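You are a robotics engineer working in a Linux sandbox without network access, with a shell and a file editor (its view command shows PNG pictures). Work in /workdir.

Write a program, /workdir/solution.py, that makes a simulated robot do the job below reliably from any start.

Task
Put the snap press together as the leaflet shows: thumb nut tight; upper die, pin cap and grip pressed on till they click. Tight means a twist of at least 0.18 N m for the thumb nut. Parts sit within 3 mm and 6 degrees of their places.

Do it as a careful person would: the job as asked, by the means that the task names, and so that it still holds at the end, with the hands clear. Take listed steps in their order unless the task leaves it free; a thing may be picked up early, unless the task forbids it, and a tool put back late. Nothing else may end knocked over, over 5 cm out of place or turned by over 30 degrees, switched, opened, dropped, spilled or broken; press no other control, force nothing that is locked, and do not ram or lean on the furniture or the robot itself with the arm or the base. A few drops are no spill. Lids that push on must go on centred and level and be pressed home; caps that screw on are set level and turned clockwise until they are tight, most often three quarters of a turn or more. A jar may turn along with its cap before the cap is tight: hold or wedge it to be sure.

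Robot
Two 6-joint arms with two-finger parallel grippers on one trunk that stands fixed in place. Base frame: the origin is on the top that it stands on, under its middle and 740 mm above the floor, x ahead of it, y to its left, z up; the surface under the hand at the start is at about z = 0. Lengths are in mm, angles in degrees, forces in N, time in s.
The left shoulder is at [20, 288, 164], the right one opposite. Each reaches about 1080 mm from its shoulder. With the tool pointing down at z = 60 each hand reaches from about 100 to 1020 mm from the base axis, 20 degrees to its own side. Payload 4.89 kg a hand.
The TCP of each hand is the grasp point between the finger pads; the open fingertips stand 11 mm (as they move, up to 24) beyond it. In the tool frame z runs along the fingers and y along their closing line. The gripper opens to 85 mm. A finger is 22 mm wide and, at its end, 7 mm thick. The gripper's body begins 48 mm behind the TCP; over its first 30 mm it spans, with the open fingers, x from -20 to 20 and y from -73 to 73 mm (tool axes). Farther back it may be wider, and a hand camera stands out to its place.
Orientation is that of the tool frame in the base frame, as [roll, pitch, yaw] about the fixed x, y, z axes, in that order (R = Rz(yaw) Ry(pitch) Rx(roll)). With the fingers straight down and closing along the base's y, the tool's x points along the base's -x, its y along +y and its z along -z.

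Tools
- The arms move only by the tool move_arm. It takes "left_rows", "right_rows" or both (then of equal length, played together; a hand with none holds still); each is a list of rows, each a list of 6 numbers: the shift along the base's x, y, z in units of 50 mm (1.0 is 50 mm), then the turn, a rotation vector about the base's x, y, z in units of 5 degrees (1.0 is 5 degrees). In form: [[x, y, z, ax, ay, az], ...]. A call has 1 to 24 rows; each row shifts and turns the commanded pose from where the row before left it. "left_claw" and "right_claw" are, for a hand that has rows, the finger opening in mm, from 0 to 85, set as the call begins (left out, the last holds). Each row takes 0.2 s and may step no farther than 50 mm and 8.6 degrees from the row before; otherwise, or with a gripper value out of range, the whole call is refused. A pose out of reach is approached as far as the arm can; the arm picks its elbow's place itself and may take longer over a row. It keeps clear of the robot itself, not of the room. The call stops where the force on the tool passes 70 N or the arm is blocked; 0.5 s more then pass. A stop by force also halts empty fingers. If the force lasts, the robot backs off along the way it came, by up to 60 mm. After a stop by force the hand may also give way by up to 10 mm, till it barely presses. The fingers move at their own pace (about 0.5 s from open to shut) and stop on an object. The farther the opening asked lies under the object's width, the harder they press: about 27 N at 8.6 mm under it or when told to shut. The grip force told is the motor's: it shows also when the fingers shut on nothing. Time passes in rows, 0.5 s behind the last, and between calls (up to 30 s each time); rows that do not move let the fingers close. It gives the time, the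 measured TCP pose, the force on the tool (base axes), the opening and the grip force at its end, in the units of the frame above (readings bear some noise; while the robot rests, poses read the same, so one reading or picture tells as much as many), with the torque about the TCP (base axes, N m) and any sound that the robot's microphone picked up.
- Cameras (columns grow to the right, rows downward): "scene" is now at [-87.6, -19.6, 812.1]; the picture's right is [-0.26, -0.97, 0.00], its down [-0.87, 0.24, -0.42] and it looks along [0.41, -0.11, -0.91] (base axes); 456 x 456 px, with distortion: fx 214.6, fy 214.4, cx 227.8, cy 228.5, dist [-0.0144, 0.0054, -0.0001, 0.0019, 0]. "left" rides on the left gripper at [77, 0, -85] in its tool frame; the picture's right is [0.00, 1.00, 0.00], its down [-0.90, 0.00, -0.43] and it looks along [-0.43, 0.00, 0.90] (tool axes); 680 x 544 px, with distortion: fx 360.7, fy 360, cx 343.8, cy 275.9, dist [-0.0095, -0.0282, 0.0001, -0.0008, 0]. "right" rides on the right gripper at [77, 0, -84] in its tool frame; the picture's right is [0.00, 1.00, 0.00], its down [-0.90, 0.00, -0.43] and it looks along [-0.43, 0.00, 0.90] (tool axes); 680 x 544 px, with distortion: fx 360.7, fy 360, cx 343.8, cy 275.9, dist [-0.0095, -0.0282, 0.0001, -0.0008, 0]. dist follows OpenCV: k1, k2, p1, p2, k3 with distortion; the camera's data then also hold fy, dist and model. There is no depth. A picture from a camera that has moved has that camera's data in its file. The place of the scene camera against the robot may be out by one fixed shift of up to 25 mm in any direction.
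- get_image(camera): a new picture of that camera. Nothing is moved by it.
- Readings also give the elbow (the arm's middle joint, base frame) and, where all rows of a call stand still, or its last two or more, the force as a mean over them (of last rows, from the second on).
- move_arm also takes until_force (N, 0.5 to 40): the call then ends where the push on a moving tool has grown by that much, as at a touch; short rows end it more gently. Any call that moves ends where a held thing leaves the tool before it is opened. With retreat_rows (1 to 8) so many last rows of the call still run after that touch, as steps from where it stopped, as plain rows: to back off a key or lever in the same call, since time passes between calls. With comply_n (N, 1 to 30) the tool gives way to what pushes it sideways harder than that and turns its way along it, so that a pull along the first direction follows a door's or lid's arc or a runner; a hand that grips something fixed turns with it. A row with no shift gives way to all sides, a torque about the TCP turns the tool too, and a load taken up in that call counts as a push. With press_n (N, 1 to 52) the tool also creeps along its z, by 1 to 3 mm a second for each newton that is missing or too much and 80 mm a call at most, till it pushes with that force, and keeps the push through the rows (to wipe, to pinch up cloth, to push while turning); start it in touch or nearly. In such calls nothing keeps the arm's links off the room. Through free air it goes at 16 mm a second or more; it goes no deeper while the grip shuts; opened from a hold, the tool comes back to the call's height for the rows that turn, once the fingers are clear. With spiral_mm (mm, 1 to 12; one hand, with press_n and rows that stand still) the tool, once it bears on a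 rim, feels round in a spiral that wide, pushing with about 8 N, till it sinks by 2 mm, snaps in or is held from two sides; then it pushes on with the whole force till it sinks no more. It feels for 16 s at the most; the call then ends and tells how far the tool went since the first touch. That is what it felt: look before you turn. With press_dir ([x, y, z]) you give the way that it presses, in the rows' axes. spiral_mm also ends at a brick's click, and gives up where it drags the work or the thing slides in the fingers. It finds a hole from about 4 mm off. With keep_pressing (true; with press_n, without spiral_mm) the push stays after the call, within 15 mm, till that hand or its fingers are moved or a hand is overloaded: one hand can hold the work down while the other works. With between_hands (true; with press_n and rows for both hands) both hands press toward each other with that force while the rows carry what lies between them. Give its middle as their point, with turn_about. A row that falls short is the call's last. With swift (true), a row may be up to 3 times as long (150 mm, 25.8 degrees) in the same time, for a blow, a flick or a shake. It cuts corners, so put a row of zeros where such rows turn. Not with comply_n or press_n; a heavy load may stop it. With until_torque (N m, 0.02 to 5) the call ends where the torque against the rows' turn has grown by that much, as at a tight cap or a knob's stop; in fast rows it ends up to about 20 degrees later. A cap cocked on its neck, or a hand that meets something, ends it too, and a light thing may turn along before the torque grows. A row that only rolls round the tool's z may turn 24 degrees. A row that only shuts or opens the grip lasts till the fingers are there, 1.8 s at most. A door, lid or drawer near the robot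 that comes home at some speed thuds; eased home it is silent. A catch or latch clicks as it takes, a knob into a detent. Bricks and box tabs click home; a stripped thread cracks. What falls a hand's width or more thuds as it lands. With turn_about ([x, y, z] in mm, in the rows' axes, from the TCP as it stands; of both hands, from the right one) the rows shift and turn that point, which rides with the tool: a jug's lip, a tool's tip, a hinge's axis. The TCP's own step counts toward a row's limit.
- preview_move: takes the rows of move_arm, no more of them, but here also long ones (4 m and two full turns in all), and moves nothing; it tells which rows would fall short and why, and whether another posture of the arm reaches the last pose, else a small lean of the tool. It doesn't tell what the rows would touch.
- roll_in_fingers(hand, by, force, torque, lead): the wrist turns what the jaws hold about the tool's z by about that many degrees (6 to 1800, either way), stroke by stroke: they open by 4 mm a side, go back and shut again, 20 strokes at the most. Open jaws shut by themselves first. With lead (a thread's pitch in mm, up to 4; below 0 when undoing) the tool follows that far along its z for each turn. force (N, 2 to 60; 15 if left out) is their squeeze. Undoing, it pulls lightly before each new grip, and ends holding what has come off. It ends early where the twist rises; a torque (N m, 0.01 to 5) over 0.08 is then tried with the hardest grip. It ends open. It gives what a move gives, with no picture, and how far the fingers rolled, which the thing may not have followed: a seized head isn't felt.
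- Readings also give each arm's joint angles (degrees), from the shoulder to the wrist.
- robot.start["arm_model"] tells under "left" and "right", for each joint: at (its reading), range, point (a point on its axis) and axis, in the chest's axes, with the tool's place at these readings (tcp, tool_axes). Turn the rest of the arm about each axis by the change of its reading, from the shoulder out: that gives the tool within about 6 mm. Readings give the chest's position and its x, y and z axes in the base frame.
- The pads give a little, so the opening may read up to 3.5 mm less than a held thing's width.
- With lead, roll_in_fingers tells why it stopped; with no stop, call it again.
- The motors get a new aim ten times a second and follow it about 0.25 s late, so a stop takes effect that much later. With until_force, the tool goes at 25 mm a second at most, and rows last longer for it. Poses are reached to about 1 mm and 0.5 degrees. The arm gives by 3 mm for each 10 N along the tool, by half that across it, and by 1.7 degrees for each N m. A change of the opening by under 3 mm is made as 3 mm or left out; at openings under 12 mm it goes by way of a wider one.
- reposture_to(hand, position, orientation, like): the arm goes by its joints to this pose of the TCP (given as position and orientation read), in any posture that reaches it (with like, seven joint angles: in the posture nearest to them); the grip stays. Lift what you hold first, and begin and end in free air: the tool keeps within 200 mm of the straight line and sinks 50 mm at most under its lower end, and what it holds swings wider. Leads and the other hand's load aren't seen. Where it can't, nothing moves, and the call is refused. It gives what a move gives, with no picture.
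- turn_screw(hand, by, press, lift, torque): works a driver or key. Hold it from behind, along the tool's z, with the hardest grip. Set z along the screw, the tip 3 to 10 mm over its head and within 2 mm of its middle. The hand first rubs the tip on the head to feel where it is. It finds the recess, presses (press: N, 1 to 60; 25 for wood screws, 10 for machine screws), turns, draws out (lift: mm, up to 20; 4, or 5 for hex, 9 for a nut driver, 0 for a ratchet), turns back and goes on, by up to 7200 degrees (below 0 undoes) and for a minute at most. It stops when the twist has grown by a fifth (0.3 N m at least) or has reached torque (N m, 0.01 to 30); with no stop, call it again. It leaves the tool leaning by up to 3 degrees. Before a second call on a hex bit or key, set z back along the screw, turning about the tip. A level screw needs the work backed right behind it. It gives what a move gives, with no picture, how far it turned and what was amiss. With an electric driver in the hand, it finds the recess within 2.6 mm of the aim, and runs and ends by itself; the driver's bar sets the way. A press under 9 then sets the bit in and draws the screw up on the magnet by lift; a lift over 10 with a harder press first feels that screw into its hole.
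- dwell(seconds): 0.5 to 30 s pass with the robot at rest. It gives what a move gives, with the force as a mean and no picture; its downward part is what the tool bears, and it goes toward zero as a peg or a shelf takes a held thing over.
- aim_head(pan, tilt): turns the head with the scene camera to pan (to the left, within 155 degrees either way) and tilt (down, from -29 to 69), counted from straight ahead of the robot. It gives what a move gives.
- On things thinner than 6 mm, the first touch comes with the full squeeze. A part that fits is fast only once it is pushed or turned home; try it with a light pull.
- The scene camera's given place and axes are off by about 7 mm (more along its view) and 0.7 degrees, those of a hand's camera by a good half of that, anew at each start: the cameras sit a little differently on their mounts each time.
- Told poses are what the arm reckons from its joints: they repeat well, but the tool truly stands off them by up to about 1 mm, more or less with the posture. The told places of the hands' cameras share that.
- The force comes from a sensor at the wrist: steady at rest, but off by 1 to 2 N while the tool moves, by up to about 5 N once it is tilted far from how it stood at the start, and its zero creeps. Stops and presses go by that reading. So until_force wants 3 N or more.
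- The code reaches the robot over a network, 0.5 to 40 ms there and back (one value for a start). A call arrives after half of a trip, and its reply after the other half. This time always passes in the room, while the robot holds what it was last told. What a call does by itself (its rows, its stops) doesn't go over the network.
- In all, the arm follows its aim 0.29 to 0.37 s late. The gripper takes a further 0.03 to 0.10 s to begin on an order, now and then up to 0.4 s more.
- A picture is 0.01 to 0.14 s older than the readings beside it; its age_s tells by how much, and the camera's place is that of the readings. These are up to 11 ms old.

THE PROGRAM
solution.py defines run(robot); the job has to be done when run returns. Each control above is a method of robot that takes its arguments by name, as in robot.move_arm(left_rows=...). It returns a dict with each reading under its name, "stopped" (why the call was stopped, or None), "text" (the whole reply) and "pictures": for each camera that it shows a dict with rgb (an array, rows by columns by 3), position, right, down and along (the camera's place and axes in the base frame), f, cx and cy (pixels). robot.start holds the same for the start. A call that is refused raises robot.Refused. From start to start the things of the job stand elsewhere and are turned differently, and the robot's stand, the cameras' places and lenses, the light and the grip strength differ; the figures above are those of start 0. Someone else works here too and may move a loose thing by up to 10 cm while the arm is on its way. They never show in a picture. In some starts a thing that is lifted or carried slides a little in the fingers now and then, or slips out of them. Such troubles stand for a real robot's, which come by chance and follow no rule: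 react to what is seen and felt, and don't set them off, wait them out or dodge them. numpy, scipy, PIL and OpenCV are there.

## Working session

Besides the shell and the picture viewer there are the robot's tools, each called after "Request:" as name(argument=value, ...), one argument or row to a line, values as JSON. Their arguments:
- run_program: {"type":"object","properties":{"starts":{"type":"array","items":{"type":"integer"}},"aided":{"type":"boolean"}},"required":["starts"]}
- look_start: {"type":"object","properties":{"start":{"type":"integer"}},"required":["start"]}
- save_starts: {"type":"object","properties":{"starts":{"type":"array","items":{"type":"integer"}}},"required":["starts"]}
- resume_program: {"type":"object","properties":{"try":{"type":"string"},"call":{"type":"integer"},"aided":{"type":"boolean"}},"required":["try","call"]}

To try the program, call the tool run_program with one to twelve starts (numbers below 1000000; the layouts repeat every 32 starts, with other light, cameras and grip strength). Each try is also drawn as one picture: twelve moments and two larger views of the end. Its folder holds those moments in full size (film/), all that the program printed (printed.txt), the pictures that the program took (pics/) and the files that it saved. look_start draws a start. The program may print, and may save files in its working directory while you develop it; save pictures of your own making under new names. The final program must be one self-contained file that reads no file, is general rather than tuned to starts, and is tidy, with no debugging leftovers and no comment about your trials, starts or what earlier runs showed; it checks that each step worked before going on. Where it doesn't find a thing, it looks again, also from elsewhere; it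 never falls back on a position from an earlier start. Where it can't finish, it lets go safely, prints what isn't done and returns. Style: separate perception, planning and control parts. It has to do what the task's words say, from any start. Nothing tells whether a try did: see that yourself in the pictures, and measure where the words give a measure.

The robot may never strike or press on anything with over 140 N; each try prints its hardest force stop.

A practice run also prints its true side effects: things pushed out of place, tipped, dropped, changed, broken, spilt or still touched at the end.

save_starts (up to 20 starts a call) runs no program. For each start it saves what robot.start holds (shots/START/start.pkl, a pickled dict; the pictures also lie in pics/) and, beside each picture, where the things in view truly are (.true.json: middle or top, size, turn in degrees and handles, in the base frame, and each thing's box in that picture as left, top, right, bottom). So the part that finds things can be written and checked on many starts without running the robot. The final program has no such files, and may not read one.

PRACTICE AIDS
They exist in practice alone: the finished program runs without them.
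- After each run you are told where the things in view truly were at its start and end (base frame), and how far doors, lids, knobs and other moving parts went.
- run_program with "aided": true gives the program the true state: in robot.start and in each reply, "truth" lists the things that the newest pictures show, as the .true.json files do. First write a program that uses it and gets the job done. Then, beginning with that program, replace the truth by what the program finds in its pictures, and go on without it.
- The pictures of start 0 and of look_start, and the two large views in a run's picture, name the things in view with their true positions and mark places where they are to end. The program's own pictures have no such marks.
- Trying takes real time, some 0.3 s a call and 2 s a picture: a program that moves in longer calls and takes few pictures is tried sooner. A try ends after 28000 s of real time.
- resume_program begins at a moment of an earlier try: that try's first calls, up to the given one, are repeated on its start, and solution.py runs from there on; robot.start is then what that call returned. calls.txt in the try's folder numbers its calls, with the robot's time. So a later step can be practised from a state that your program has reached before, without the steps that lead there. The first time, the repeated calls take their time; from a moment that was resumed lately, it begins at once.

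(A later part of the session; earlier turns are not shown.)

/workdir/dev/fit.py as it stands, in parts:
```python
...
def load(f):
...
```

View /tmp/a.png

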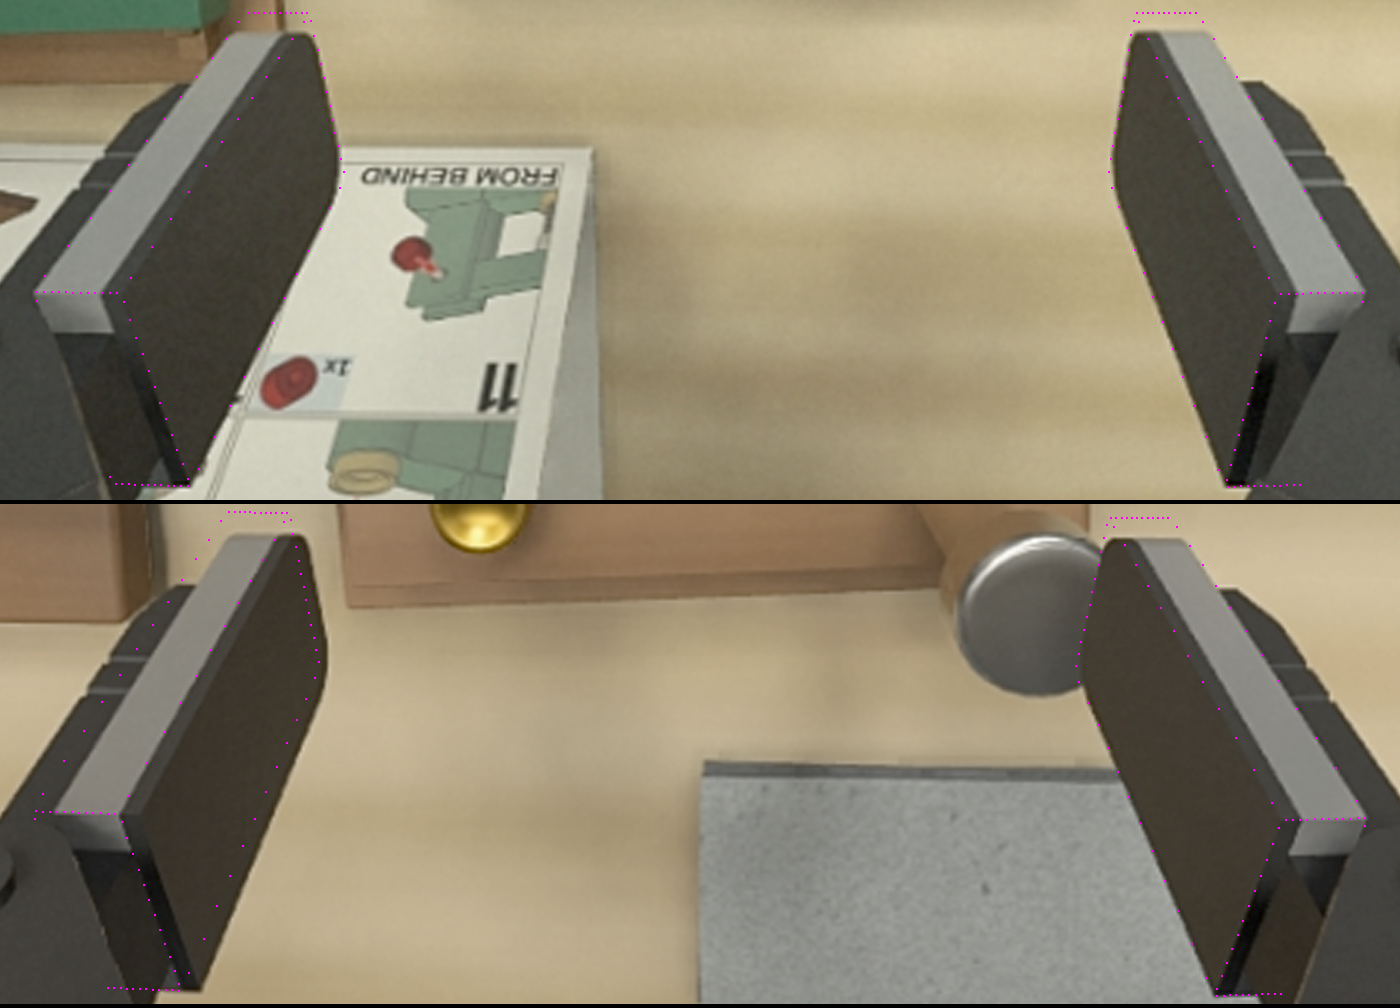

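```bash
mkdir -p /workdir/src; cd /workdir; python3 -c "
import pickle,numpy as np
L=np.array([[*d['left_position'],*d['right_position'],*d['left_orientation'],*d['right_orientation']] for s in range(32) for d in [pickle.load(open(f'shots/{s}/start.pkl','rb'))]])
print(L.min(0).round(),L.max(0).round())
print([ (round(d['pictures']['left']['f']),d['pictures']['left']['rgb'].shape[:2],d['pictures']['left']['model']) for s in range(0,32,3) for d in [pickle.load(open(f'shots/{s}/start.pkl','rb'))]])
"
cat > src/a_geometry.py <<'E'
"""Puts the snap press together as its leaflet shows.

Lengths are in mm, angles in degrees, forces in N.  A pose is a 4 x 4 matrix.
The file has five parts: geometry and models, perception, planning, control,
and the job itself.
"""
import functools
import itertools
import math
from dataclasses import dataclass

import cv2
import numpy as np
from scipy.spatial.transform import Rotation


class Trouble(Exception):
    """A step went wrong in a way that another attempt may put right."""


# =============================================================================
# Geometry and models
# =============================================================================

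SAME = np.eye(4)
UP = np.array([0.0, 0.0, 1.0])


def shift(x, y, z):
    pose = np.eye(4)
    pose[:3, 3] = x, y, z
    return pose


def turn(x, y, z):
    """The pose that turns by this rotation vector."""
    pose = np.eye(4)
    pose[:3, :3] = cv2.Rodrigues(np.radians(np.array([x, y, z], float)))[0]
    return pose


def inverse(pose):
    back = np.eye(4)
    back[:3, :3] = pose[:3, :3].T
    back[:3, 3] = -pose[:3, 3] @ pose[:3, :3]
    return back


def carry(pose, points):
    return np.asarray(points, float) @ pose[:3, :3].T + pose[:3, 3]


def unit(vector):
    vector = np.asarray(vector, float)
    return vector / (np.linalg.norm(vector, axis=-1, keepdims=True) + 1e-12)


def rotation_vector(pose):
    return Rotation.from_matrix(pose[:3, :3]).as_rotvec(degrees=True)


def angle_between(a, b):
    return math.degrees(math.acos(np.clip(unit(a) @ unit(b), -1, 1)))


def pointing(axis):
    """The least turn that takes z to this direction."""
    hinge = np.cross(UP, unit(axis))
    hinge = unit(hinge) if np.linalg.norm(hinge) > 1e-9 else np.array([1.0, 0, 0])
    return turn(*hinge * angle_between(UP, axis))


def leaning(heading, tilt, roll=0):
    """A tool orientation: z points down, tilted towards the heading.

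    With no roll the camera is on the upper side of the hand.
    """
    return turn(0, 0, heading) @ turn(0, -tilt, 0) @ turn(180, 0, 0) @ turn(0, 0, roll)


def between(a, b, share):
    """The pose at this share of the straight way from a to b."""
    pose = turn(*share * rotation_vector(b @ inverse(a))) @ a
    pose[:3, 3] = a[:3, 3] + share * (b[:3, 3] - a[:3, 3])
    return pose


def spread(low, high, step):
    """Evenly spaced values from low to high, no more than a step apart."""
    return np.linspace(low, high, max(1, math.ceil(abs(high - low) / step - 1e-9)) + 1)


class Solids:
    """A set of boxes and cylinders that answers distance and sight queries.

    A row holds a frame (9 + 3 numbers), half sizes (3), whether it is round,
    and a margin that is added to distances from it.
    """

    def __init__(self, rows=()):
        self.rows = np.array(rows, float).reshape(-1, 17)
        self.axes = self.rows[:, :9].reshape(-1, 3, 3)
        self.centres = self.rows[:, 9:12]
        self.halves = self.rows[:, 12:15]
        self.round = self.rows[:, 15] > 0
        self.margins = self.rows[:, 16]

    @classmethod
    def one(cls, frame, halves, is_round):
        return cls([[*frame[:3, :3].ravel(), *frame[:3, 3], *halves, is_round, 0]])

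    @classmethod
    def union(cls, sets):
        return cls(np.vstack([np.zeros((0, 17))] + [s.rows for s in sets]))

    def __add__(self, other):
        return Solids.union([self, other])

    def moved(self, pose, margin=0.0):
        rows = self.rows.copy()
        rows[:, :9] = (pose[:3, :3] @ self.axes).reshape(-1, 9)
        rows[:, 9:12] = carry(pose, self.centres)
        rows[:, 16] += margin
        return Solids(rows)

    def grown(self, by):
        rows = self.rows.copy()
        rows[:, 12:15] += by
        return Solids(rows)

    def near(self, point, reach):
        return Solids(self.rows[self.distances(np.array([point]))[:, 0] < reach])

    def local(self, points):
        return (points[None] - self.centres[:, None]) @ self.axes

    def distances(self, points):
        """Signed distance of every point from every solid."""
        local = self.local(points)
        over = np.abs(local) - self.halves[:, None]
        radial = np.hypot(local[self.round, :, 0], local[self.round, :, 1])
        over[self.round, :, 0] = radial - self.halves[self.round, :1]
        over[self.round, :, 1] = -1e6
        outside = np.sqrt((np.maximum(over, 0) ** 2).sum(2))
        return outside + np.minimum(over.max(2), 0) + self.margins[:, None]

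    def clearance(self, balls, cap=60.0):
        """Least gap to these balls (x, y, z, radius), told up to a cap."""
        middle = balls[:, :3].mean(0)
        reach = (np.linalg.norm(balls[:, :3] - middle, axis=1) + balls[:, 3]).max()
        close = self.near(middle, reach + cap)
        return (close.distances(balls[:, :3]) - balls[:, 3]).min(initial=cap)

    def hide(self, points, eye):
        """Which points lie behind a solid as seen from the eye."""
        start = self.local(points)
        ray = self.local(np.array([eye])) - start
        ray[np.abs(ray) < 1e-9] = 1e-9
        halves = self.halves[:, None] - 0.15
        first, second = (-halves - start) / ray, (halves - start) / ray
        enter, leave = np.minimum(first, second), np.maximum(first, second)
        flat, slope = start[self.round, :, :2], ray[self.round, :, :2]
        a, b = (slope ** 2).sum(2), (slope * flat).sum(2)
        square = b * b - a * ((flat ** 2).sum(2) - halves[self.round, :, 0] ** 2)
        root = np.sqrt(np.maximum(square, 0))
        enter[self.round, :, 0], leave[self.round, :, 0] = (-b - root) / a, (-b + root) / a
        enter, leave = enter.max(2), leave.min(2)
        return ((leave > np.maximum(enter, 0)) & (enter < 1)).any(0)


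class Shape:
    """A piece of a model: its solid, its edges and balls that cover its skin."""

    solid = Solids()
    edges = np.zeros((0, 6))
    balls = np.zeros((0, 4))

    def contour(self, eye):
        """Points and tangents of the edges that depend on the viewpoint."""
        return np.zeros((0, 6))


def line_edges(a, b, step):
    a, b = np.asarray(a, float), np.asarray(b, float)
    count = max(2, round(np.linalg.norm(b - a) / step))
    shares = (np.arange(count)[:, None] + 0.5) / count
    return np.hstack([a + (b - a) * shares, np.tile(unit(b - a), (count, 1))])


def circle_edges(centre, axis, radius, step):
    across, along = pointing(axis)[:3, :2].T
    angles = np.linspace(0, 2 * np.pi, max(10, round(2 * np.pi * radius / step)), endpoint=False)[:, None]
    return np.hstack([np.asarray(centre) + radius * (across * np.cos(angles) + along * np.sin(angles)),
                      along * np.cos(angles) - across * np.sin(angles)])


class Line(Shape):
    def __init__(self, a, b, step=3):
        self.edges = line_edges(a, b, step)


class Ring(Shape):
    def __init__(self, centre, radius, axis=UP, step=2.5):
        self.edges = circle_edges(centre, axis, radius, step)


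class Box(Shape):
    """A box; step is the spacing of its edge samples (None: no edges to be seen).

    joined names the faces, such as '-z', along which it merges with a neighbour.
    """

    def __init__(self, xs, ys, zs, step=None, joined=(), frame=SAME, grid=8):
        self.spans = np.sort(np.array([xs, ys, zs], float))
        self.frame, self.grid = frame, grid
        self.solid = Solids.one(frame @ shift(*self.spans.mean(1)), np.ptp(self.spans, axis=1) / 2, False)
        lines = []
        for along, sides in itertools.product(range(3), itertools.product((0, 1), repeat=2)):
            across = [axis for axis in range(3) if axis != along]
            if step and not any("-+"[side] + "xyz"[axis] in joined for axis, side in zip(across, sides)):
                ends = np.empty((2, 3))
                ends[:, along] = self.spans[along]
                ends[:, across] = self.spans[across, sides]
                lines.append(line_edges(*carry(frame, ends), step))
        self.edges = np.vstack([Shape.edges] + lines)

    @functools.cached_property
    def balls(self):
        points = np.array(list(itertools.product(*(spread(*span, self.grid) for span in self.spans))))
        on_skin = (np.isclose(points, self.spans[:, 0]) | np.isclose(points, self.spans[:, 1])).any(1)
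        return np.pad(carry(self.frame, points[on_skin]), ((0, 0), (0, 1)))

    @property
    def corners(self):
        return carry(self.frame, list(itertools.product(*self.spans)))


class Rod(Shape):
    """A cylinder, or a cone if two radii are given; rims tells which ends show an edge."""

    def __init__(self, a, b, radius, step=None, rims="ab"):
        self.a, self.b = np.asarray(a, float), np.asarray(b, float)
        self.radii = np.broadcast_to(np.asarray(radius, float), 2)
        self.step, self.axis, self.length = step, unit(self.b - self.a), np.linalg.norm(self.b - self.a)
        self.solid = Solids.one(shift(*(self.a + self.b) / 2) @ pointing(self.axis),
                                (self.radii.min(), self.radii.min(), self.length / 2), True)
        if step:
            self.edges = np.vstack([Shape.edges] + [
                circle_edges(end, self.axis, r, step)
                for key, end, r in zip("ab", (self.a, self.b), self.radii) if key in rims])

    def hoops(self, shares, step):
        return np.vstack([circle_edges(self.a + share * (self.b - self.a), self.axis,
                                       np.interp(share, (0, 1), self.radii), step)[:, :3] for share in shares])

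    @functools.cached_property
    def balls(self):
        return np.pad(self.hoops(spread(0, 1, 12 / self.length), 8), ((0, 0), (0, 1)))

    @functools.cached_property
    def corners(self):
        return self.hoops((0, 1), 4)

    def contour(self, eye):
        height = (eye - self.a) @ self.axis
        outward = eye - self.a - height * self.axis
        radius = self.radii[0] + (self.radii[1] - self.radii[0]) * height / self.length
        cosine = radius / (np.linalg.norm(outward) + 1e-9)
        if not self.step or abs(cosine) >= 1:
            return super().contour(eye)
        outward = unit(outward)
        sideways = np.cross(self.axis, outward) * math.sqrt(1 - cosine ** 2)
        return np.vstack([line_edges(self.a + side * self.radii[0], self.b + side * self.radii[1], self.step)
                          for side in (outward * cosine + sideways, outward * cosine - sideways)])


def rod_balls(a, b, radius):
    shares = spread(0, 1, radius / np.linalg.norm(b - a))[:, None]
    return np.hstack([a + (b - a) * shares, np.full_like(shares, radius)])


class Link(Rod):
    """A rod with round ends, as the links of the robot have."""

    @functools.cached_property
    def balls(self):
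        return rod_balls(self.a, self.b, self.radii[0])


class Model:
    """The shape of one rigid thing in its own frame."""

    def __init__(self, *shapes):
        self.shapes = shapes
        self.solids = Solids.union([shape.solid for shape in shapes])
        self.edges = np.vstack([shape.edges for shape in shapes])

    @functools.cached_property
    def balls(self):
        return np.vstack([shape.balls for shape in self.shapes])

    @functools.cached_property
    def hulls(self):
        return [shape.corners for shape in self.shapes if len(shape.solid.rows)]

    @functools.cached_property
    def centre(self):
        corners = np.vstack(self.hulls)
        return (corners.min(0) + corners.max(0)) / 2

    def outline(self, eye):
        """Points and tangents of the edges that the thing itself does not hide."""
        edges = np.vstack([self.edges] + [shape.contour(eye) for shape in self.shapes])
        return edges[~self.solids.hide(edges[:, :3], eye)]


def upright(x, y, zs, radius, step=None, rims="ab"):
    return Rod((x, y, zs[0]), (x, y, zs[1]), radius, step, rims)


def section(zs, radius, rims="ab", step=2.0):
    """A stretch of a turned part, whose axis is z."""
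    return upright(0, 0, zs, radius, step, rims)

E
cat > src/b_models.py <<'E'

# --- The press.  Its frame lies under the middle of its board: the threaded stud
# --- stands at -x, and the head reaches out to -y.

DIE_Y, POST_Y, STUD_X, DOWEL_X = -35.0, 5.0, -70.0, 60.0
PLATE_TOP, ANVIL_TOP, HEAD_TOP = 29.3, 43.0, 130.0
PIVOT = (0.0, 30.0, 180.6)
FORK_HALF = 15.4
BOARD_TOP = 8.0

PRESS = Model(
    Box((-95, 95), (-110, 110), (0, 17.5)),
    Box((-35, 35), (-64, 86), (17.5, PLATE_TOP)),
    upright(0, DIE_Y, (PLATE_TOP, ANVIL_TOP), 14.2, 3), Ring((0, DIE_Y, ANVIL_TOP), 5.4),
    upright(0, DIE_Y, (100, HEAD_TOP), 18.95, 3), Ring((0, DIE_Y, HEAD_TOP), 11.8),
    Box((-13.6, 13.6), (-21, 13), (100, HEAD_TOP), 4, joined=("-y", "+y")),
    Box((-15, 15), (13, 50), (100, HEAD_TOP)),
    Box((-15, 15), (30, 68), (PLATE_TOP, HEAD_TOP)),
    Box((-15, 15), (68, 80), (PLATE_TOP, 95)),
    Box((-7.8, 7.8), (16, 42), (HEAD_TOP, 170)),
    *(Box((side * 7.8, side * FORK_HALF), (13.2, 46.8), (HEAD_TOP, 195.8), 3, joined=("-z",)) for side in (-1, 1)),
    *(Ring((side * FORK_HALF, *PIVOT[1:]), 4.55, (1, 0, 0)) for side in (-1, 1)),
    *(upright(x, POST_Y, (17.5, PLATE_TOP), 11.3, 3) for x in (STUD_X, DOWEL_X)),
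    upright(STUD_X, POST_Y, (PLATE_TOP, 48), 3), upright(DOWEL_X, POST_Y, (PLATE_TOP, 45), 3))

SMALL_BOARD = Model(
    Box((-95, 95), (-85, 85), (0, 7.8), 8),
    Box((40, 80), (-75, 75), (7.8, 29.7), 8),
    *(upright(0, y, (7.8, 17.5), 6.7, 4) for y in (-45, 45)))

LEVER_BOARD = Model(
    Box((-109.7, 109.7), (-109.7, 109.7), (0, 7.8), 8),
    Box((-95, -65), (55, 85), (7.8, 29.7), 6),
    upright(-80, -70, (7.8, 29.5), 4.3, 4),
    *(Box((-25, 25), (y - 3.9, y + 3.9), (7.8, 17.7), 6) for y in (-45, 45)),
    *(Box((50, 100), (y - 4.8, y + 4.8), (7.8, 17.7), 6) for y in (-5, 85)),
    *(Box((x - 3, x + 3), (y - 4.8, y + 4.8), (17.7, 24)) for x in (64.5, 85.5) for y in (-5, 85)))

LEAFLET = Model(
    Box((0, 4), (-210, 210), (0, 282), 12, frame=shift(-96.5, 0, 0) @ turn(0, 20, 0)),
    Box((-4, 0), (-210, 210), (0, 282), frame=shift(96.5, 0, 0) @ turn(0, -20, 0)),
    Box((-48, 48), (-210, 210), (0, 130)))

# --- The parts.  Each goes to its seat along its own -z.  A turned part has its
# --- origin in the middle of the end that goes first.

TANG = shift(0, -105, 0) @ turn(65, 0, 0)

MODELS = {
    "edge guide": Model(
        Box((-87, 77), (-14.9, 14.9), (0, 4.7), 4),
        Box((-39.8, 39.8), (-14.9, -11.5), (4.7, 20.4), 4, joined=("-z",)),
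        *(Ring((x, 0, 4.7), 3.6) for x in (STUD_X, DOWEL_X))),
    "thumb nut": Model(section((0, 14.7), 13.9), Ring((0, 0, 14.7), 3), Ring((0, 0, 0), 3)),
    "lower die": Model(section((0, 11), 4, ""), section((11, 22), 9.5)),
    "guide bushing": Model(section((0, 2), (8.7, 10.2), "a"), section((2, 29), 10.2, "b"), section((29, 37), 15.3),
                           Ring((0, 0, 37), 12.3), Ring((0, 0, 0), 7.7)),
    "return spring": Model(section((0, 26), 10.2)),
    "ram": Model(section((0, 6), 3, ""), section((6, 82), 7, "a", 3), section((82, 89.3), 12.5)),
    "upper die": Model(section((0, 16), 7), Ring((0, 0, 0), 4)),
    "press lever": Model(
        Box((-6.9, 6.9), (-105, 15), (-9.8, 9.8), 4),
        *(Ring((side * 6.9, 0, 0), 4.55, (1, 0, 0)) for side in (-1, 1)),
        Rod(*carry(TANG, [(0, 0, 0), (0, 0, 9)]), 6.9, 3, "b"),
        Rod(*carry(TANG, [(0, 0, 9), (0, 0, 57)]), 5, 3, "")),
    "pivot pin": Model(section((0, 9.5), 3, ""), section((9.5, 42), 4, "a"), section((42, 51.6), 9.5)),
    "pin cap": Model(section((0, 12.5), 10), section((12.5, 14), (10, 8.5), "b"), Ring((0, 0, 0), 4.2)),
    "lever grip": Model(section((0, 72), (10.3, 12.3), step=3)),
}

# --- The robot.  The left arm is the mirror image of the right one.

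MIRROR = np.diag([1.0, -1, 1, 1])
SHOULDER = np.array([60.0, -420, 164])
UPPER_ARM, FOREARM, WRIST_OFFSET, WRIST_LINK, TOOL_LENGTH = 425.0, 392.0, 134.0, 100.0, 242.0
JOINT_RANGE = np.array([[-160, 160], [-90, 108], [6, 160], [-62, 268], [14, 166], [-170, 170]], float)
CAMERA_PLACE = np.array([77.0, 0, -85])
FULL_OPENING = 85.0

ROOM = Model(
    Box((-400, 1000), (-1000, 1000), (-100, 0)),
    Box((800, 1000), (-1000, 1000), (0, 1000)),
    Box((200, 1000), (-1000, 1000), (730, 1000)),
    *(Box((100, 1000), (side * 740, side * 1000), (0, 1000)) for side in (-1, 1)),
    upright(0, 0, (0, 150), 62), Rod((0, 0, 100), (-60, 0, 900), 35),
    *(upright(SHOULDER[0], side * SHOULDER[1], (0, 235), 75) for side in (-1, 1)))


def fingertip(opening):
    """How far the fingertips stand beyond the TCP: they swing forward as they shut."""
    return math.sqrt(57.5 ** 2 - (opening / 2 - 5.7) ** 2) - 33.5


@functools.lru_cache(maxsize=None)
def hand_model(opening):
    """The gripper with its camera in the tool frame, at an opening in whole mm."""
    tip, half = fingertip(opening), opening / 2
    swing = math.radians(46 * (1 - opening / FULL_OPENING) - 7)
    shapes = [Link((0, 0, -150), (0, 0, -128), 39), Rod((0, 0, -115), (0, 0, -102), 39),
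              Box((-20, 20), (-38, 38), (-103, -62), grid=20),
              Box((-58, -32), (-20, 20), (-120, -82), grid=13),
              Box((-14, 14), (-16, 16), (-28, 0), frame=shift(74, 0, -87) @ turn(0, -25.5, 0), grid=14),
              Link((38, 0, -122), (66, 0, -108), 10)]
    for side in (-1, 1):
        knuckle = (side * (30.6 + 31.7 * math.cos(swing)), -83.5 + 31.7 * math.sin(swing))
        heel = (side * (half + 25.5), tip - 51)
        shapes += [Box((-11, 11), (side * half, side * (half + 7.5)), (tip - 37.5, tip), grid=7.5),
                   Box((-9, 9), (side * (half + 7.5), side * (half + 13.5)), (tip - 40, tip - 4), grid=9)]
        for x in (-1, 1):
            shapes += [Link((x * 7, *knuckle), (x * 7, *heel), 8),
                       Link((x * 12.5, side * 13.2, -77.5), (x * 8, side * (half + 7.6), tip - 44.5), 7.5)]
    return Model(*shapes)


def pad_model(opening):
    """The sharp edges of the finger pads that the hand's own camera sees."""
    tip, lines = fingertip(opening) - 0.8, []
    for side in (-1, 1):
        face, seam, back = (side * (opening / 2 + depth) for depth in (0, 1.25, 6.5))
        lines += [Line((11, seam, tip - 36), (11, seam, tip - 5), 2),
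                  Line((11, back, tip - 36), (11, back, tip - 5), 2),
                  Line((11, seam, tip - 37.5), (11, back, tip - 37.5), 1),
                  Line((-11, face, tip - 36), (-11, face, tip - 5), 2),
                  Line((-7, face, tip), (7, face, tip), 2),
                  Line((10, seam, tip - 1.2), (10, back, tip - 1.2), 1)]
    return Model(*lines)


def arm_chain(side, joints):
    """The tool pose at these joint angles, and the links as (end, end, radius)."""
    pan, lift, elbow, pitch, yaw, roll = np.radians(joints)
    ahead = np.array([math.cos(pan), math.sin(pan), 0])
    across = np.array([-ahead[1], ahead[0], 0])

    def along(angle):
        return ahead * math.sin(angle) + UP * math.cos(angle)

    bend = SHOULDER + UPPER_ARM * along(lift)
    wrist = bend + FOREARM * along(lift + elbow)
    link = along(lift + elbow - pitch + math.pi / 2)
    centre = wrist + WRIST_OFFSET * across + WRIST_LINK * link
    z = along(lift + elbow - pitch + math.pi) * math.sin(yaw) + across * math.cos(yaw)
    x = -link * math.cos(roll) - np.cross(z, link) * math.sin(roll)
    pose = np.eye(4)
    pose[:3] = np.column_stack([x, np.cross(z, x), z, centre + TOOL_LENGTH * z])
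    links = [(SHOULDER + 138 * across, bend + 138 * across, 62), (bend + 138 * across, bend, 62),
             (bend + 7 * across, wrist + 7 * across, 48), (wrist - 10 * across, wrist + 134 * across, 50),
             (centre - 120 * link, centre + 10 * link, 50), (centre - 20 * z, centre + 80 * z, 48)]
    if side == "left":
        flip = MIRROR[:3, :3]
        return MIRROR @ pose @ MIRROR, [(flip @ a, flip @ b, radius) for a, b, radius in links]
    return pose, links


def arm_joints(side, pose, slack=0.0):
    """The elbow-up joint angles that reach a tool pose, or None."""
    if side == "left":
        pose = MIRROR @ pose @ MIRROR
    x, z = pose[:3, 0], pose[:3, 2]
    centre = pose[:3, 3] - TOOL_LENGTH * z - SHOULDER
    reach = math.hypot(centre[0], centre[1])
    if reach < WRIST_OFFSET + 30 - slack:
        return None
    pan = math.atan2(centre[1], centre[0]) - math.asin(WRIST_OFFSET / reach)
    ahead = np.array([math.cos(pan), math.sin(pan), 0])
    across = np.array([-ahead[1], ahead[0], 0])
    slope = math.atan2(z @ ahead, z[2]) % (2 * math.pi) - math.pi / 2
    link = ahead * math.sin(slope) + UP * math.cos(slope)
    wrist = centre - WRIST_OFFSET * across - WRIST_LINK * link
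    cosine = (wrist @ wrist - UPPER_ARM ** 2 - FOREARM ** 2) / (2 * UPPER_ARM * FOREARM)
    if abs(cosine) > 1:
        return None
    elbow = math.acos(cosine)
    lift = math.atan2(wrist @ ahead, wrist[2]) - math.atan2(FOREARM * math.sin(elbow), UPPER_ARM + FOREARM * cosine)
    joints = np.degrees([pan, lift, elbow, lift + elbow + math.pi / 2 - slope,
                         math.acos(np.clip(z @ across, -1, 1)), math.atan2(-x @ np.cross(z, link), -x @ link)])
    within = np.all(joints >= JOINT_RANGE[:, 0] - slack) and np.all(joints <= JOINT_RANGE[:, 1] + slack)
    return joints if within else None

E
cat > src/d_planning.py <<'E'

# =============================================================================
# Planning
# =============================================================================

TRAVEL_GAP = 14.0
JOINT_LEVERS = np.array([800, 900, 700, 400, 320, 130]) * math.pi / 180
LIMP = 12.0


def arm_solids(side, pose, opening):
    """An arm with its hand as an obstacle for the other one."""
    links = arm_chain(side, arm_joints(side, pose, LIMP))[1]
    rods = [Rod(a - unit(b - a) * radius * 0.8, b + unit(b - a) * radius * 0.8, radius).solid for a, b, radius in links]
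    return Solids.union(rods).moved(SAME, -12) + hand_model(round(opening)).solids.moved(pose, -4)


class Space:
    """The room that one arm has among a set of obstacles."""

    def __init__(self, side, obstacles, opening, load=None):
        """load is (model, pose in the tool frame) of a part that is carried."""
        self.side, self.obstacles = side, obstacles
        self.balls = hand_model(round(opening)).balls
        if load is not None:
            model, held = load
            self.balls = np.vstack([self.balls, np.pad(carry(held, model.balls[:, :3]), ((0, 0), (0, 1)))])

    def hand_gap(self, pose, cap=30.0):
        balls = np.hstack([carry(pose, self.balls[:, :3]), self.balls[:, 3:]])
        return self.obstacles.clearance(balls, cap)

    def arm_gap(self, joints, cap=30.0):
        pose, links = arm_chain(self.side, joints)
        chains = [rod_balls(*link) for link in links]
        far = np.vstack(chains[1:])
        gap = self.obstacles.clearance(np.vstack([far, chains[0][3:]]), cap)
        hand = np.hstack([carry(pose, [(0, 0, -120), (0, 0, -60), (0, 0, 0), (80, 0, -100)]), [[45], [70], [50], [28]]])
        for moving, fixed in ((np.vstack([hand, *chains[4:]]), chains[0]), (hand, chains[2])):
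            apart = np.linalg.norm(moving[:, None, :3] - fixed[None, :, :3], axis=2)
            gap = min(gap, (apart - moving[:, 3:] - fixed[:, 3]).min())
        return gap

    def gap(self, joints, cap=30.0):
        return min(self.hand_gap(arm_chain(self.side, joints)[0], cap), self.arm_gap(joints, cap))

    def gap_at(self, pose, cap=30.0):
        """The least gap with the tool at this pose; far below zero if it is out of reach."""
        joints = arm_joints(self.side, pose)
        return -1000.0 if joints is None else self.gap(joints, cap)

    def _leg_is_free(self, a, b, gap_a, gap_b):
        """Whether a straight move of the joints keeps its distance, as far as its ends allow."""
        length = np.linalg.norm((b - a) * JOINT_LEVERS) + 1e-6
        gone = 0.0
        while gone < length:
            need = min(TRAVEL_GAP, gap_a - 1 + 0.05 * gone, gap_b - 1 + 0.05 * (length - gone))
            gap = self.gap(a + (b - a) * gone / length, 70)
            if gap < need:
                return False
            gone += max(5.0, gap - need / 2)
        return True

    def _ways_out(self, joints):
        """Postures that the arm can reach by lifting or drawing back the tool."""
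        pose, gap = arm_chain(self.side, joints)[0], self.gap(joints)
        ways = [joints]
        for up, back in ((50, 0), (0, 50), (60, 50), (130, 0), (120, 80), (220, 0), (220, 60)):
            way = arm_joints(self.side, shift(0, 0, up) @ pose @ shift(0, 0, -back), 4)
            if way is not None and self._leg_is_free(joints, way, gap, TRAVEL_GAP + 1):
                ways.append(way)
        return ways

    def route(self, start, goal):
        """Postures that lead clear of everything from one tool pose to another, or None."""
        first, last = arm_joints(self.side, start, LIMP), arm_joints(self.side, goal, 4)
        if first is None or last is None:
            return None

        def free(a, b):
            return self._leg_is_free(a, b, self.gap(a), self.gap(b))

        def duration(path):
            return sum(np.abs(b - a).max() for a, b in zip(path, path[1:]))

        if free(first, last):
            return [first, last]
        pairs = list(itertools.product(self._ways_out(first), self._ways_out(last)))
        for path in sorted(([first, a, b, last] for a, b in pairs), key=duration):
            if free(path[1], path[2]):
                return path
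        dice = np.random.default_rng(0)
        for _ in range(300):
            a, b = pairs[dice.integers(len(pairs))]
            via = np.clip(a + (b - a) * dice.random() + dice.normal(0, 22, 6), *JOINT_RANGE.T)
            if self.gap(via) > TRAVEL_GAP + 5 and free(a, via) and free(via, b):
                return [first, a, via, b, last]
        return None


def viewpoint(target, distance, heading, tilt, roll=180):
    """The tool pose from which the hand's camera sees a target well clear of the fingers."""
    return (shift(*target) @ leaning(heading, tilt, roll) @ shift(0, 0, -distance)
            @ turn(0, 15, 0) @ shift(*-CAMERA_PLACE))

E
cat > src/e_control.py <<'E'

# =============================================================================
# Control
# =============================================================================

class Dropped(Trouble):
    """The held part has left the fingers."""


class Hand:
    """One arm with its gripper and camera.

    aim is the pose that the arm is being told to keep; in contact it lies
    beyond the measured pose by as much as the arm gives.
    """

    def __init__(self, robot, side, readings):
        self.robot, self.side, self.readings = robot, side, readings
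        self.aim = self.pose
        self.mount = None

    @property
    def pose(self):
        pose = shift(*self.readings[self.side + "_position"])
        pose[:3, :3] = Rotation.from_euler("xyz", self.readings[self.side + "_orientation"], degrees=True).as_matrix()
        return pose

    @property
    def opening(self):
        return float(np.clip(self.readings[self.side + "_opening"], 0, FULL_OPENING + 1))

    @property
    def force(self):
        return np.array(self.readings[self.side + "_contact_force"], float)

    @property
    def torque(self):
        return np.array(self.readings[self.side + "_wrist_torque"], float)

    def play(self, poses, claw=None, **options):
        """Runs through poses, a row for each; tells whether a touch that was asked for ended it."""
        for first in range(0, len(poses), 24):
            rows = []
            for pose in poses[first:first + 24]:
                rows.append([*(pose[:3, 3] - self.aim[:3, 3]) / 50, *rotation_vector(pose @ inverse(self.aim)) / 5])
                self.aim = pose
            call = {self.side + "_rows": np.round(rows, 5).tolist(), **options}
            if claw is not None:
                call[self.side + "_claw"] = float(np.clip(claw, 0, FULL_OPENING))
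            reply = self.robot.move_arm(**call)
            self.readings.update(reply)
            stop = reply["stopped"]
            if stop:
                self.aim = self.pose
                if "left the tool" in stop:
                    raise Dropped("the part slipped out of the fingers")
                if "as was asked" not in stop:
                    raise Trouble(f"the {self.side} arm {stop}")
                return True
        return False

    def line(self, goal, step=25.0, **options):
        """Moves straight to a pose, by so many mm a row."""
        count = max(np.linalg.norm(goal[:3, 3] - self.aim[:3, 3]) / step,
                    np.linalg.norm(rotation_vector(goal @ inverse(self.aim))) / 7, 0.5)
        return self.play([between(self.aim, goal, share) for share in spread(0, 1, 1 / count)[1:]], **options)

    def rest(self, rows=2, claw=None):
        """Stands still, so that the fingers finish moving and the force is a mean."""
        self.play([self.aim] * rows, claw)

    def settle(self, goal, within=0.3):
        """In free air: corrects the aim till the measured pose is the goal."""
        for _ in range(4):
            error = goal @ inverse(self.pose)
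            off = np.linalg.norm(goal[:3, 3] - self.pose[:3, 3])
            if off < within and np.linalg.norm(rotation_vector(error)) < within:
                break
            self.aim = self.pose
            self.line(goal)
        self.aim = self.pose

    def follow(self, postures, claw=None):
        """Travels through postures that were planned from where the arm stands."""
        poses = []
        for a, b in zip(postures, postures[1:]):
            for count in itertools.count(1) if np.any(a != b) else ():
                leg = [arm_chain(self.side, a + (b - a) * share)[0] for share in np.linspace(0, 1, count + 1)]
                if all(np.linalg.norm(q[:3, 3] - p[:3, 3]) < 46
                       and np.linalg.norm(rotation_vector(q @ inverse(p))) < 8.4 for p, q in zip(leg, leg[1:])):
                    poses += leg[1:]
                    break
        self.aim = self.pose
        self.play(poses, claw)

    def look(self):
        """A new picture from the hand's camera."""
        picture = self.robot.get_image(camera=self.side)["pictures"][self.side]
        return View(picture, self.pose, self.opening, self.mount)

E
cat > dev/collect.py <<'E'
import pickle
def run(robot):
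    rd=dict(robot.start); H={s:Hand(robot,s,rd) for s in('left','right')}
    T={t['name']:t for t in robot.start['truth']}
    y0=T['press frame']['centre'][1]; lf=T['press leaflet']
    world=ROOM.solids+PRESS.solids.moved(shift(330,y0,0))+LEAFLET.solids.moved(shift(*lf['centre'][:2],0)@turn(0,0,lf['yaw']+90))+Box((150,480),(-700,700),(0,100)).solid
    other={'left':'right','right':'left'}; data=[]
    def go(s,P,w=world):
        o=H[other[s]]; sp=Space(s,w+arm_solids(o.side,o.pose,85),85)
        if sp.gap_at(P)<10: return False
        r=sp.route(H[s].pose,P)
        if r is None: return False
        H[s].follow(r); return True
    def shot(s,name):
        H[s].rest(1)
        r=robot.get_image(camera=s); data.append(dict(name=name,side=s,picture=r['pictures'][s],pose=H[s].pose,opening=H[s].opening,truth=r.get('truth')))
    def view(s,name,*a):
        if go(s,viewpoint(*a)): shot(s,name)
        else: print('no',s,name)
    for s in H: H[s].line(shift(0,0,350-H[s].pose[2,3])@H[s].pose,40)
    view('right','over',(330,-270,0),440,0,0); view('left','over',(330,210,0),440,0,0)
    for s,g in (('left',-1),('right',1)):
        yb=y0+(245 if s=='left' else -290)
        if s=='right': go('left',shift(330,500,360)@leaning(180,0))
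        else: go('right',shift(330,-500,360)@leaning(180,0))
        view(s,'b0',(330,yb,10),300,0,0)
        view(s,'c0',(330,y0,100),270,g*20,20)
        view(s,'c1',(330,y0,100),250,g*80,50)
        view(s,'c2',(330,y0,100),250,g*140,35)
        view(s,'b1',(330,yb,10),290,g*150,25)
    pickle.dump(data,open('data.pkl','wb'))
E
cat src/a_*.py src/b_*.py src/d_*.py src/e_*.py dev/collect.py > solution.py
cat > /tmp/t.py <<'E'
exec(open('/workdir/solution.py').read())
import time
for y0 in (-120,-70,30):
    world=ROOM.solids+PRESS.solids.moved(shift(330,y0,0))+LEAFLET.solids.moved(shift(570,y0-200,0))+Box((150,480),(-700,700),(0,100)).solid
    for s,g in (('left',-1),('right',1)):
        o='left' if s=='right' else 'right'
        sp=Space(s,world+arm_solids(o,shift(330,g*500,360)@leaning(180,0),85),85); yb=y0+(245 if s=='left' else -290)
        V=[shift(330,-g*500,360)@leaning(180,0),viewpoint((330,210 if g<0 else -270,0),440,0,0),viewpoint((330,yb,10),300,0,0),viewpoint((330,y0,100),270,g*20,20),viewpoint((330,y0,100),250,g*80,50),viewpoint((330,y0,100),250,g*140,35),viewpoint((330,yb,10),290,g*150,25)]
        t=time.time(); G=[round(sp.gap_at(v)) for v in V]; t1=time.time()
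        print(y0,s,G,[len(sp.route(a,b) or []) for a,b in zip(V,V[1:])],round((t1-t)/7*1000,1),round(time.time()-t1,2),len(sp.balls))
E
python3 /tmp/t.py
```

```text
[ 430.   94.  274.  462. -444.  267. -180.   -0. -180. -180.   -0. -180.] [625. 535. 377. 673. -23. 374. 180.   0. 180. 180.   0. 180.]
[(361, (544, 680), 'radial'), (361, (544, 680), 'radial'), (361, (544, 680), 'radial'), (361, (544, 680), 'radial'), (361, (544, 680), 'radial'), (361, (544, 680), 'radial'), (361, (544, 680), 'radial'), (361, (544, 680), 'radial'), (361, (544, 680), 'radial'), (361, (544, 680), 'radial'), (361, (544, 680), 'radial')]
-120 left [30, 30, 30, 30, 30, 30, 30] [2, 2, 2, 2, 2, 2] 1.3 0.11 462
-120 right [30, 30, 30, 30, 30, 30, -1000] [2, 2, 2, 2, 2, 0] 1.0 0.08 462
-70 left [30, 30, 30, 30, 30, 30, 30] [2, 2, 2, 2, 2, 2] 1.2 0.1 462
-70 right [30, 30, 30, 30, 30, 30, 30] [2, 2, 2, 2, 2, 2] 1.1 0.07 462
30 left [30, 30, 30, 30, 30, 30, 30] [2, 2, 2, 2, 2, 2] 0.6 0.06 462
30 right [30, 30, 30, 30, 30, 30, 30] [2, 2, 2, 2, 2, 2] 0.6 0.05 462
```

```bash
cd /workdir && ls -la . src dev runs && wc -l src/*.py dev/*.py
```

```text
.:
total 84
drwxr-xr-x  8 agent agent  4096 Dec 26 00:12 .
drwxr-xr-x 22 root  root   4096 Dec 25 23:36 ..
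drwxr-xr-x  2 agent agent  4096 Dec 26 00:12 dev
-rw-r--r--  1 agent agent   677 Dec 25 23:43 explore1.py
-rw-r--r--  1 agent agent  1866 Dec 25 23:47 explore2.py
-rw-r--r--  1 agent agent  2034 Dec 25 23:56 explore3.py
drwxr-xr-x  2 agent agent  4096 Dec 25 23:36 pics
drwxr-xr-x  6 agent agent  4096 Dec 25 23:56 runs
drwxr-xr-x 34 agent agent  4096 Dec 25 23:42 shots
-rw-r--r--  1 agent agent 31780 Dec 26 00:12 solution.py
drwxr-xr-x  2 agent agent  4096 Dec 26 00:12 src
drwxr-xr-x  3 agent agent  4096 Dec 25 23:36 start0
-rw-r--r--  1 agent agent   646 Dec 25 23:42 tr.py

dev:
total 64
drwxr-xr-x 2 agent agent 4096 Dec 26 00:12 .
drwxr-xr-x 8 agent agent 4096 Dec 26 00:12 ..
-rw-r--r-- 1 agent agent 1737 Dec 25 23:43 base.py
-rw-r--r-- 1 agent agent 1615 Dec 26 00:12 collect.py
-rw-r--r-- 1 agent agent 7490 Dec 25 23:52 fit.py
-rw-r--r-- 1 agent agent 4787 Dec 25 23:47 kin0.py
-rw-r--r-- 1 agent agent 3570 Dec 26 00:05 m_boards.py
-rw-r--r-- 1 agent agent  956 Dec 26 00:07 m_fing.py
-rw-r--r-- 1 agent agent 2875 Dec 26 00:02 m_parts.py
-rw-r--r-- 1 agent agent 1997 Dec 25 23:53 m_press.py
-rw-r--r-- 1 agent agent  638 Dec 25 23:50 mont.py
-rw-r--r-- 1 agent agent  988 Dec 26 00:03 ortho.py
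-rw-r--r-- 1 agent agent 3724 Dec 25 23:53 press_v.pkl
-rw-r--r-- 1 agent agent  700 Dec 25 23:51 tri.py

runs:
total 24
drwxr-xr-x 6 agent agent 4096 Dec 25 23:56 .
drwxr-xr-x 8 agent agent 4096 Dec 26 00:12 ..
drwxr-xr-x 3 agent agent 4096 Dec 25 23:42 003_start5
drwxr-xr-x 4 agent agent 4096 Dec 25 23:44 004_start5
drwxr-xr-x 4 agent agent 4096 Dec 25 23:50 005_start5
drwxr-xr-x 4 agent agent 4096 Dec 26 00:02 006_start5

src:
total 48
drwxr-xr-x 2 agent agent  4096 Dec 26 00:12 .
drwxr-xr-x 8 agent agent  4096 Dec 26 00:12 ..
-rw-r--r-- 1 agent agent 11935 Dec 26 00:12 a_geometry.py
-rw-r--r-- 1 agent agent  9182 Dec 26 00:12 b_models.py
-rw-r--r-- 1 agent agent  4870 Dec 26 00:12 d_planning.py
-rw-r--r-- 1 agent agent  4178 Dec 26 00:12 e_control.py
  324 src/a_geometry.py
  179 src/b_models.py
  105 src/d_planning.py
  100 src/e_control.py
   43 dev/base.py
   31 dev/collect.py
  131 dev/fit.py
   89 dev/kin0.py
   30 dev/m_boards.py
   15 dev/m_fing.py
   44 dev/m_parts.py
   26 dev/m_press.py
   15 dev/mont.py
   12 dev/ortho.py
   15 dev/tri.py
 1159 total
```

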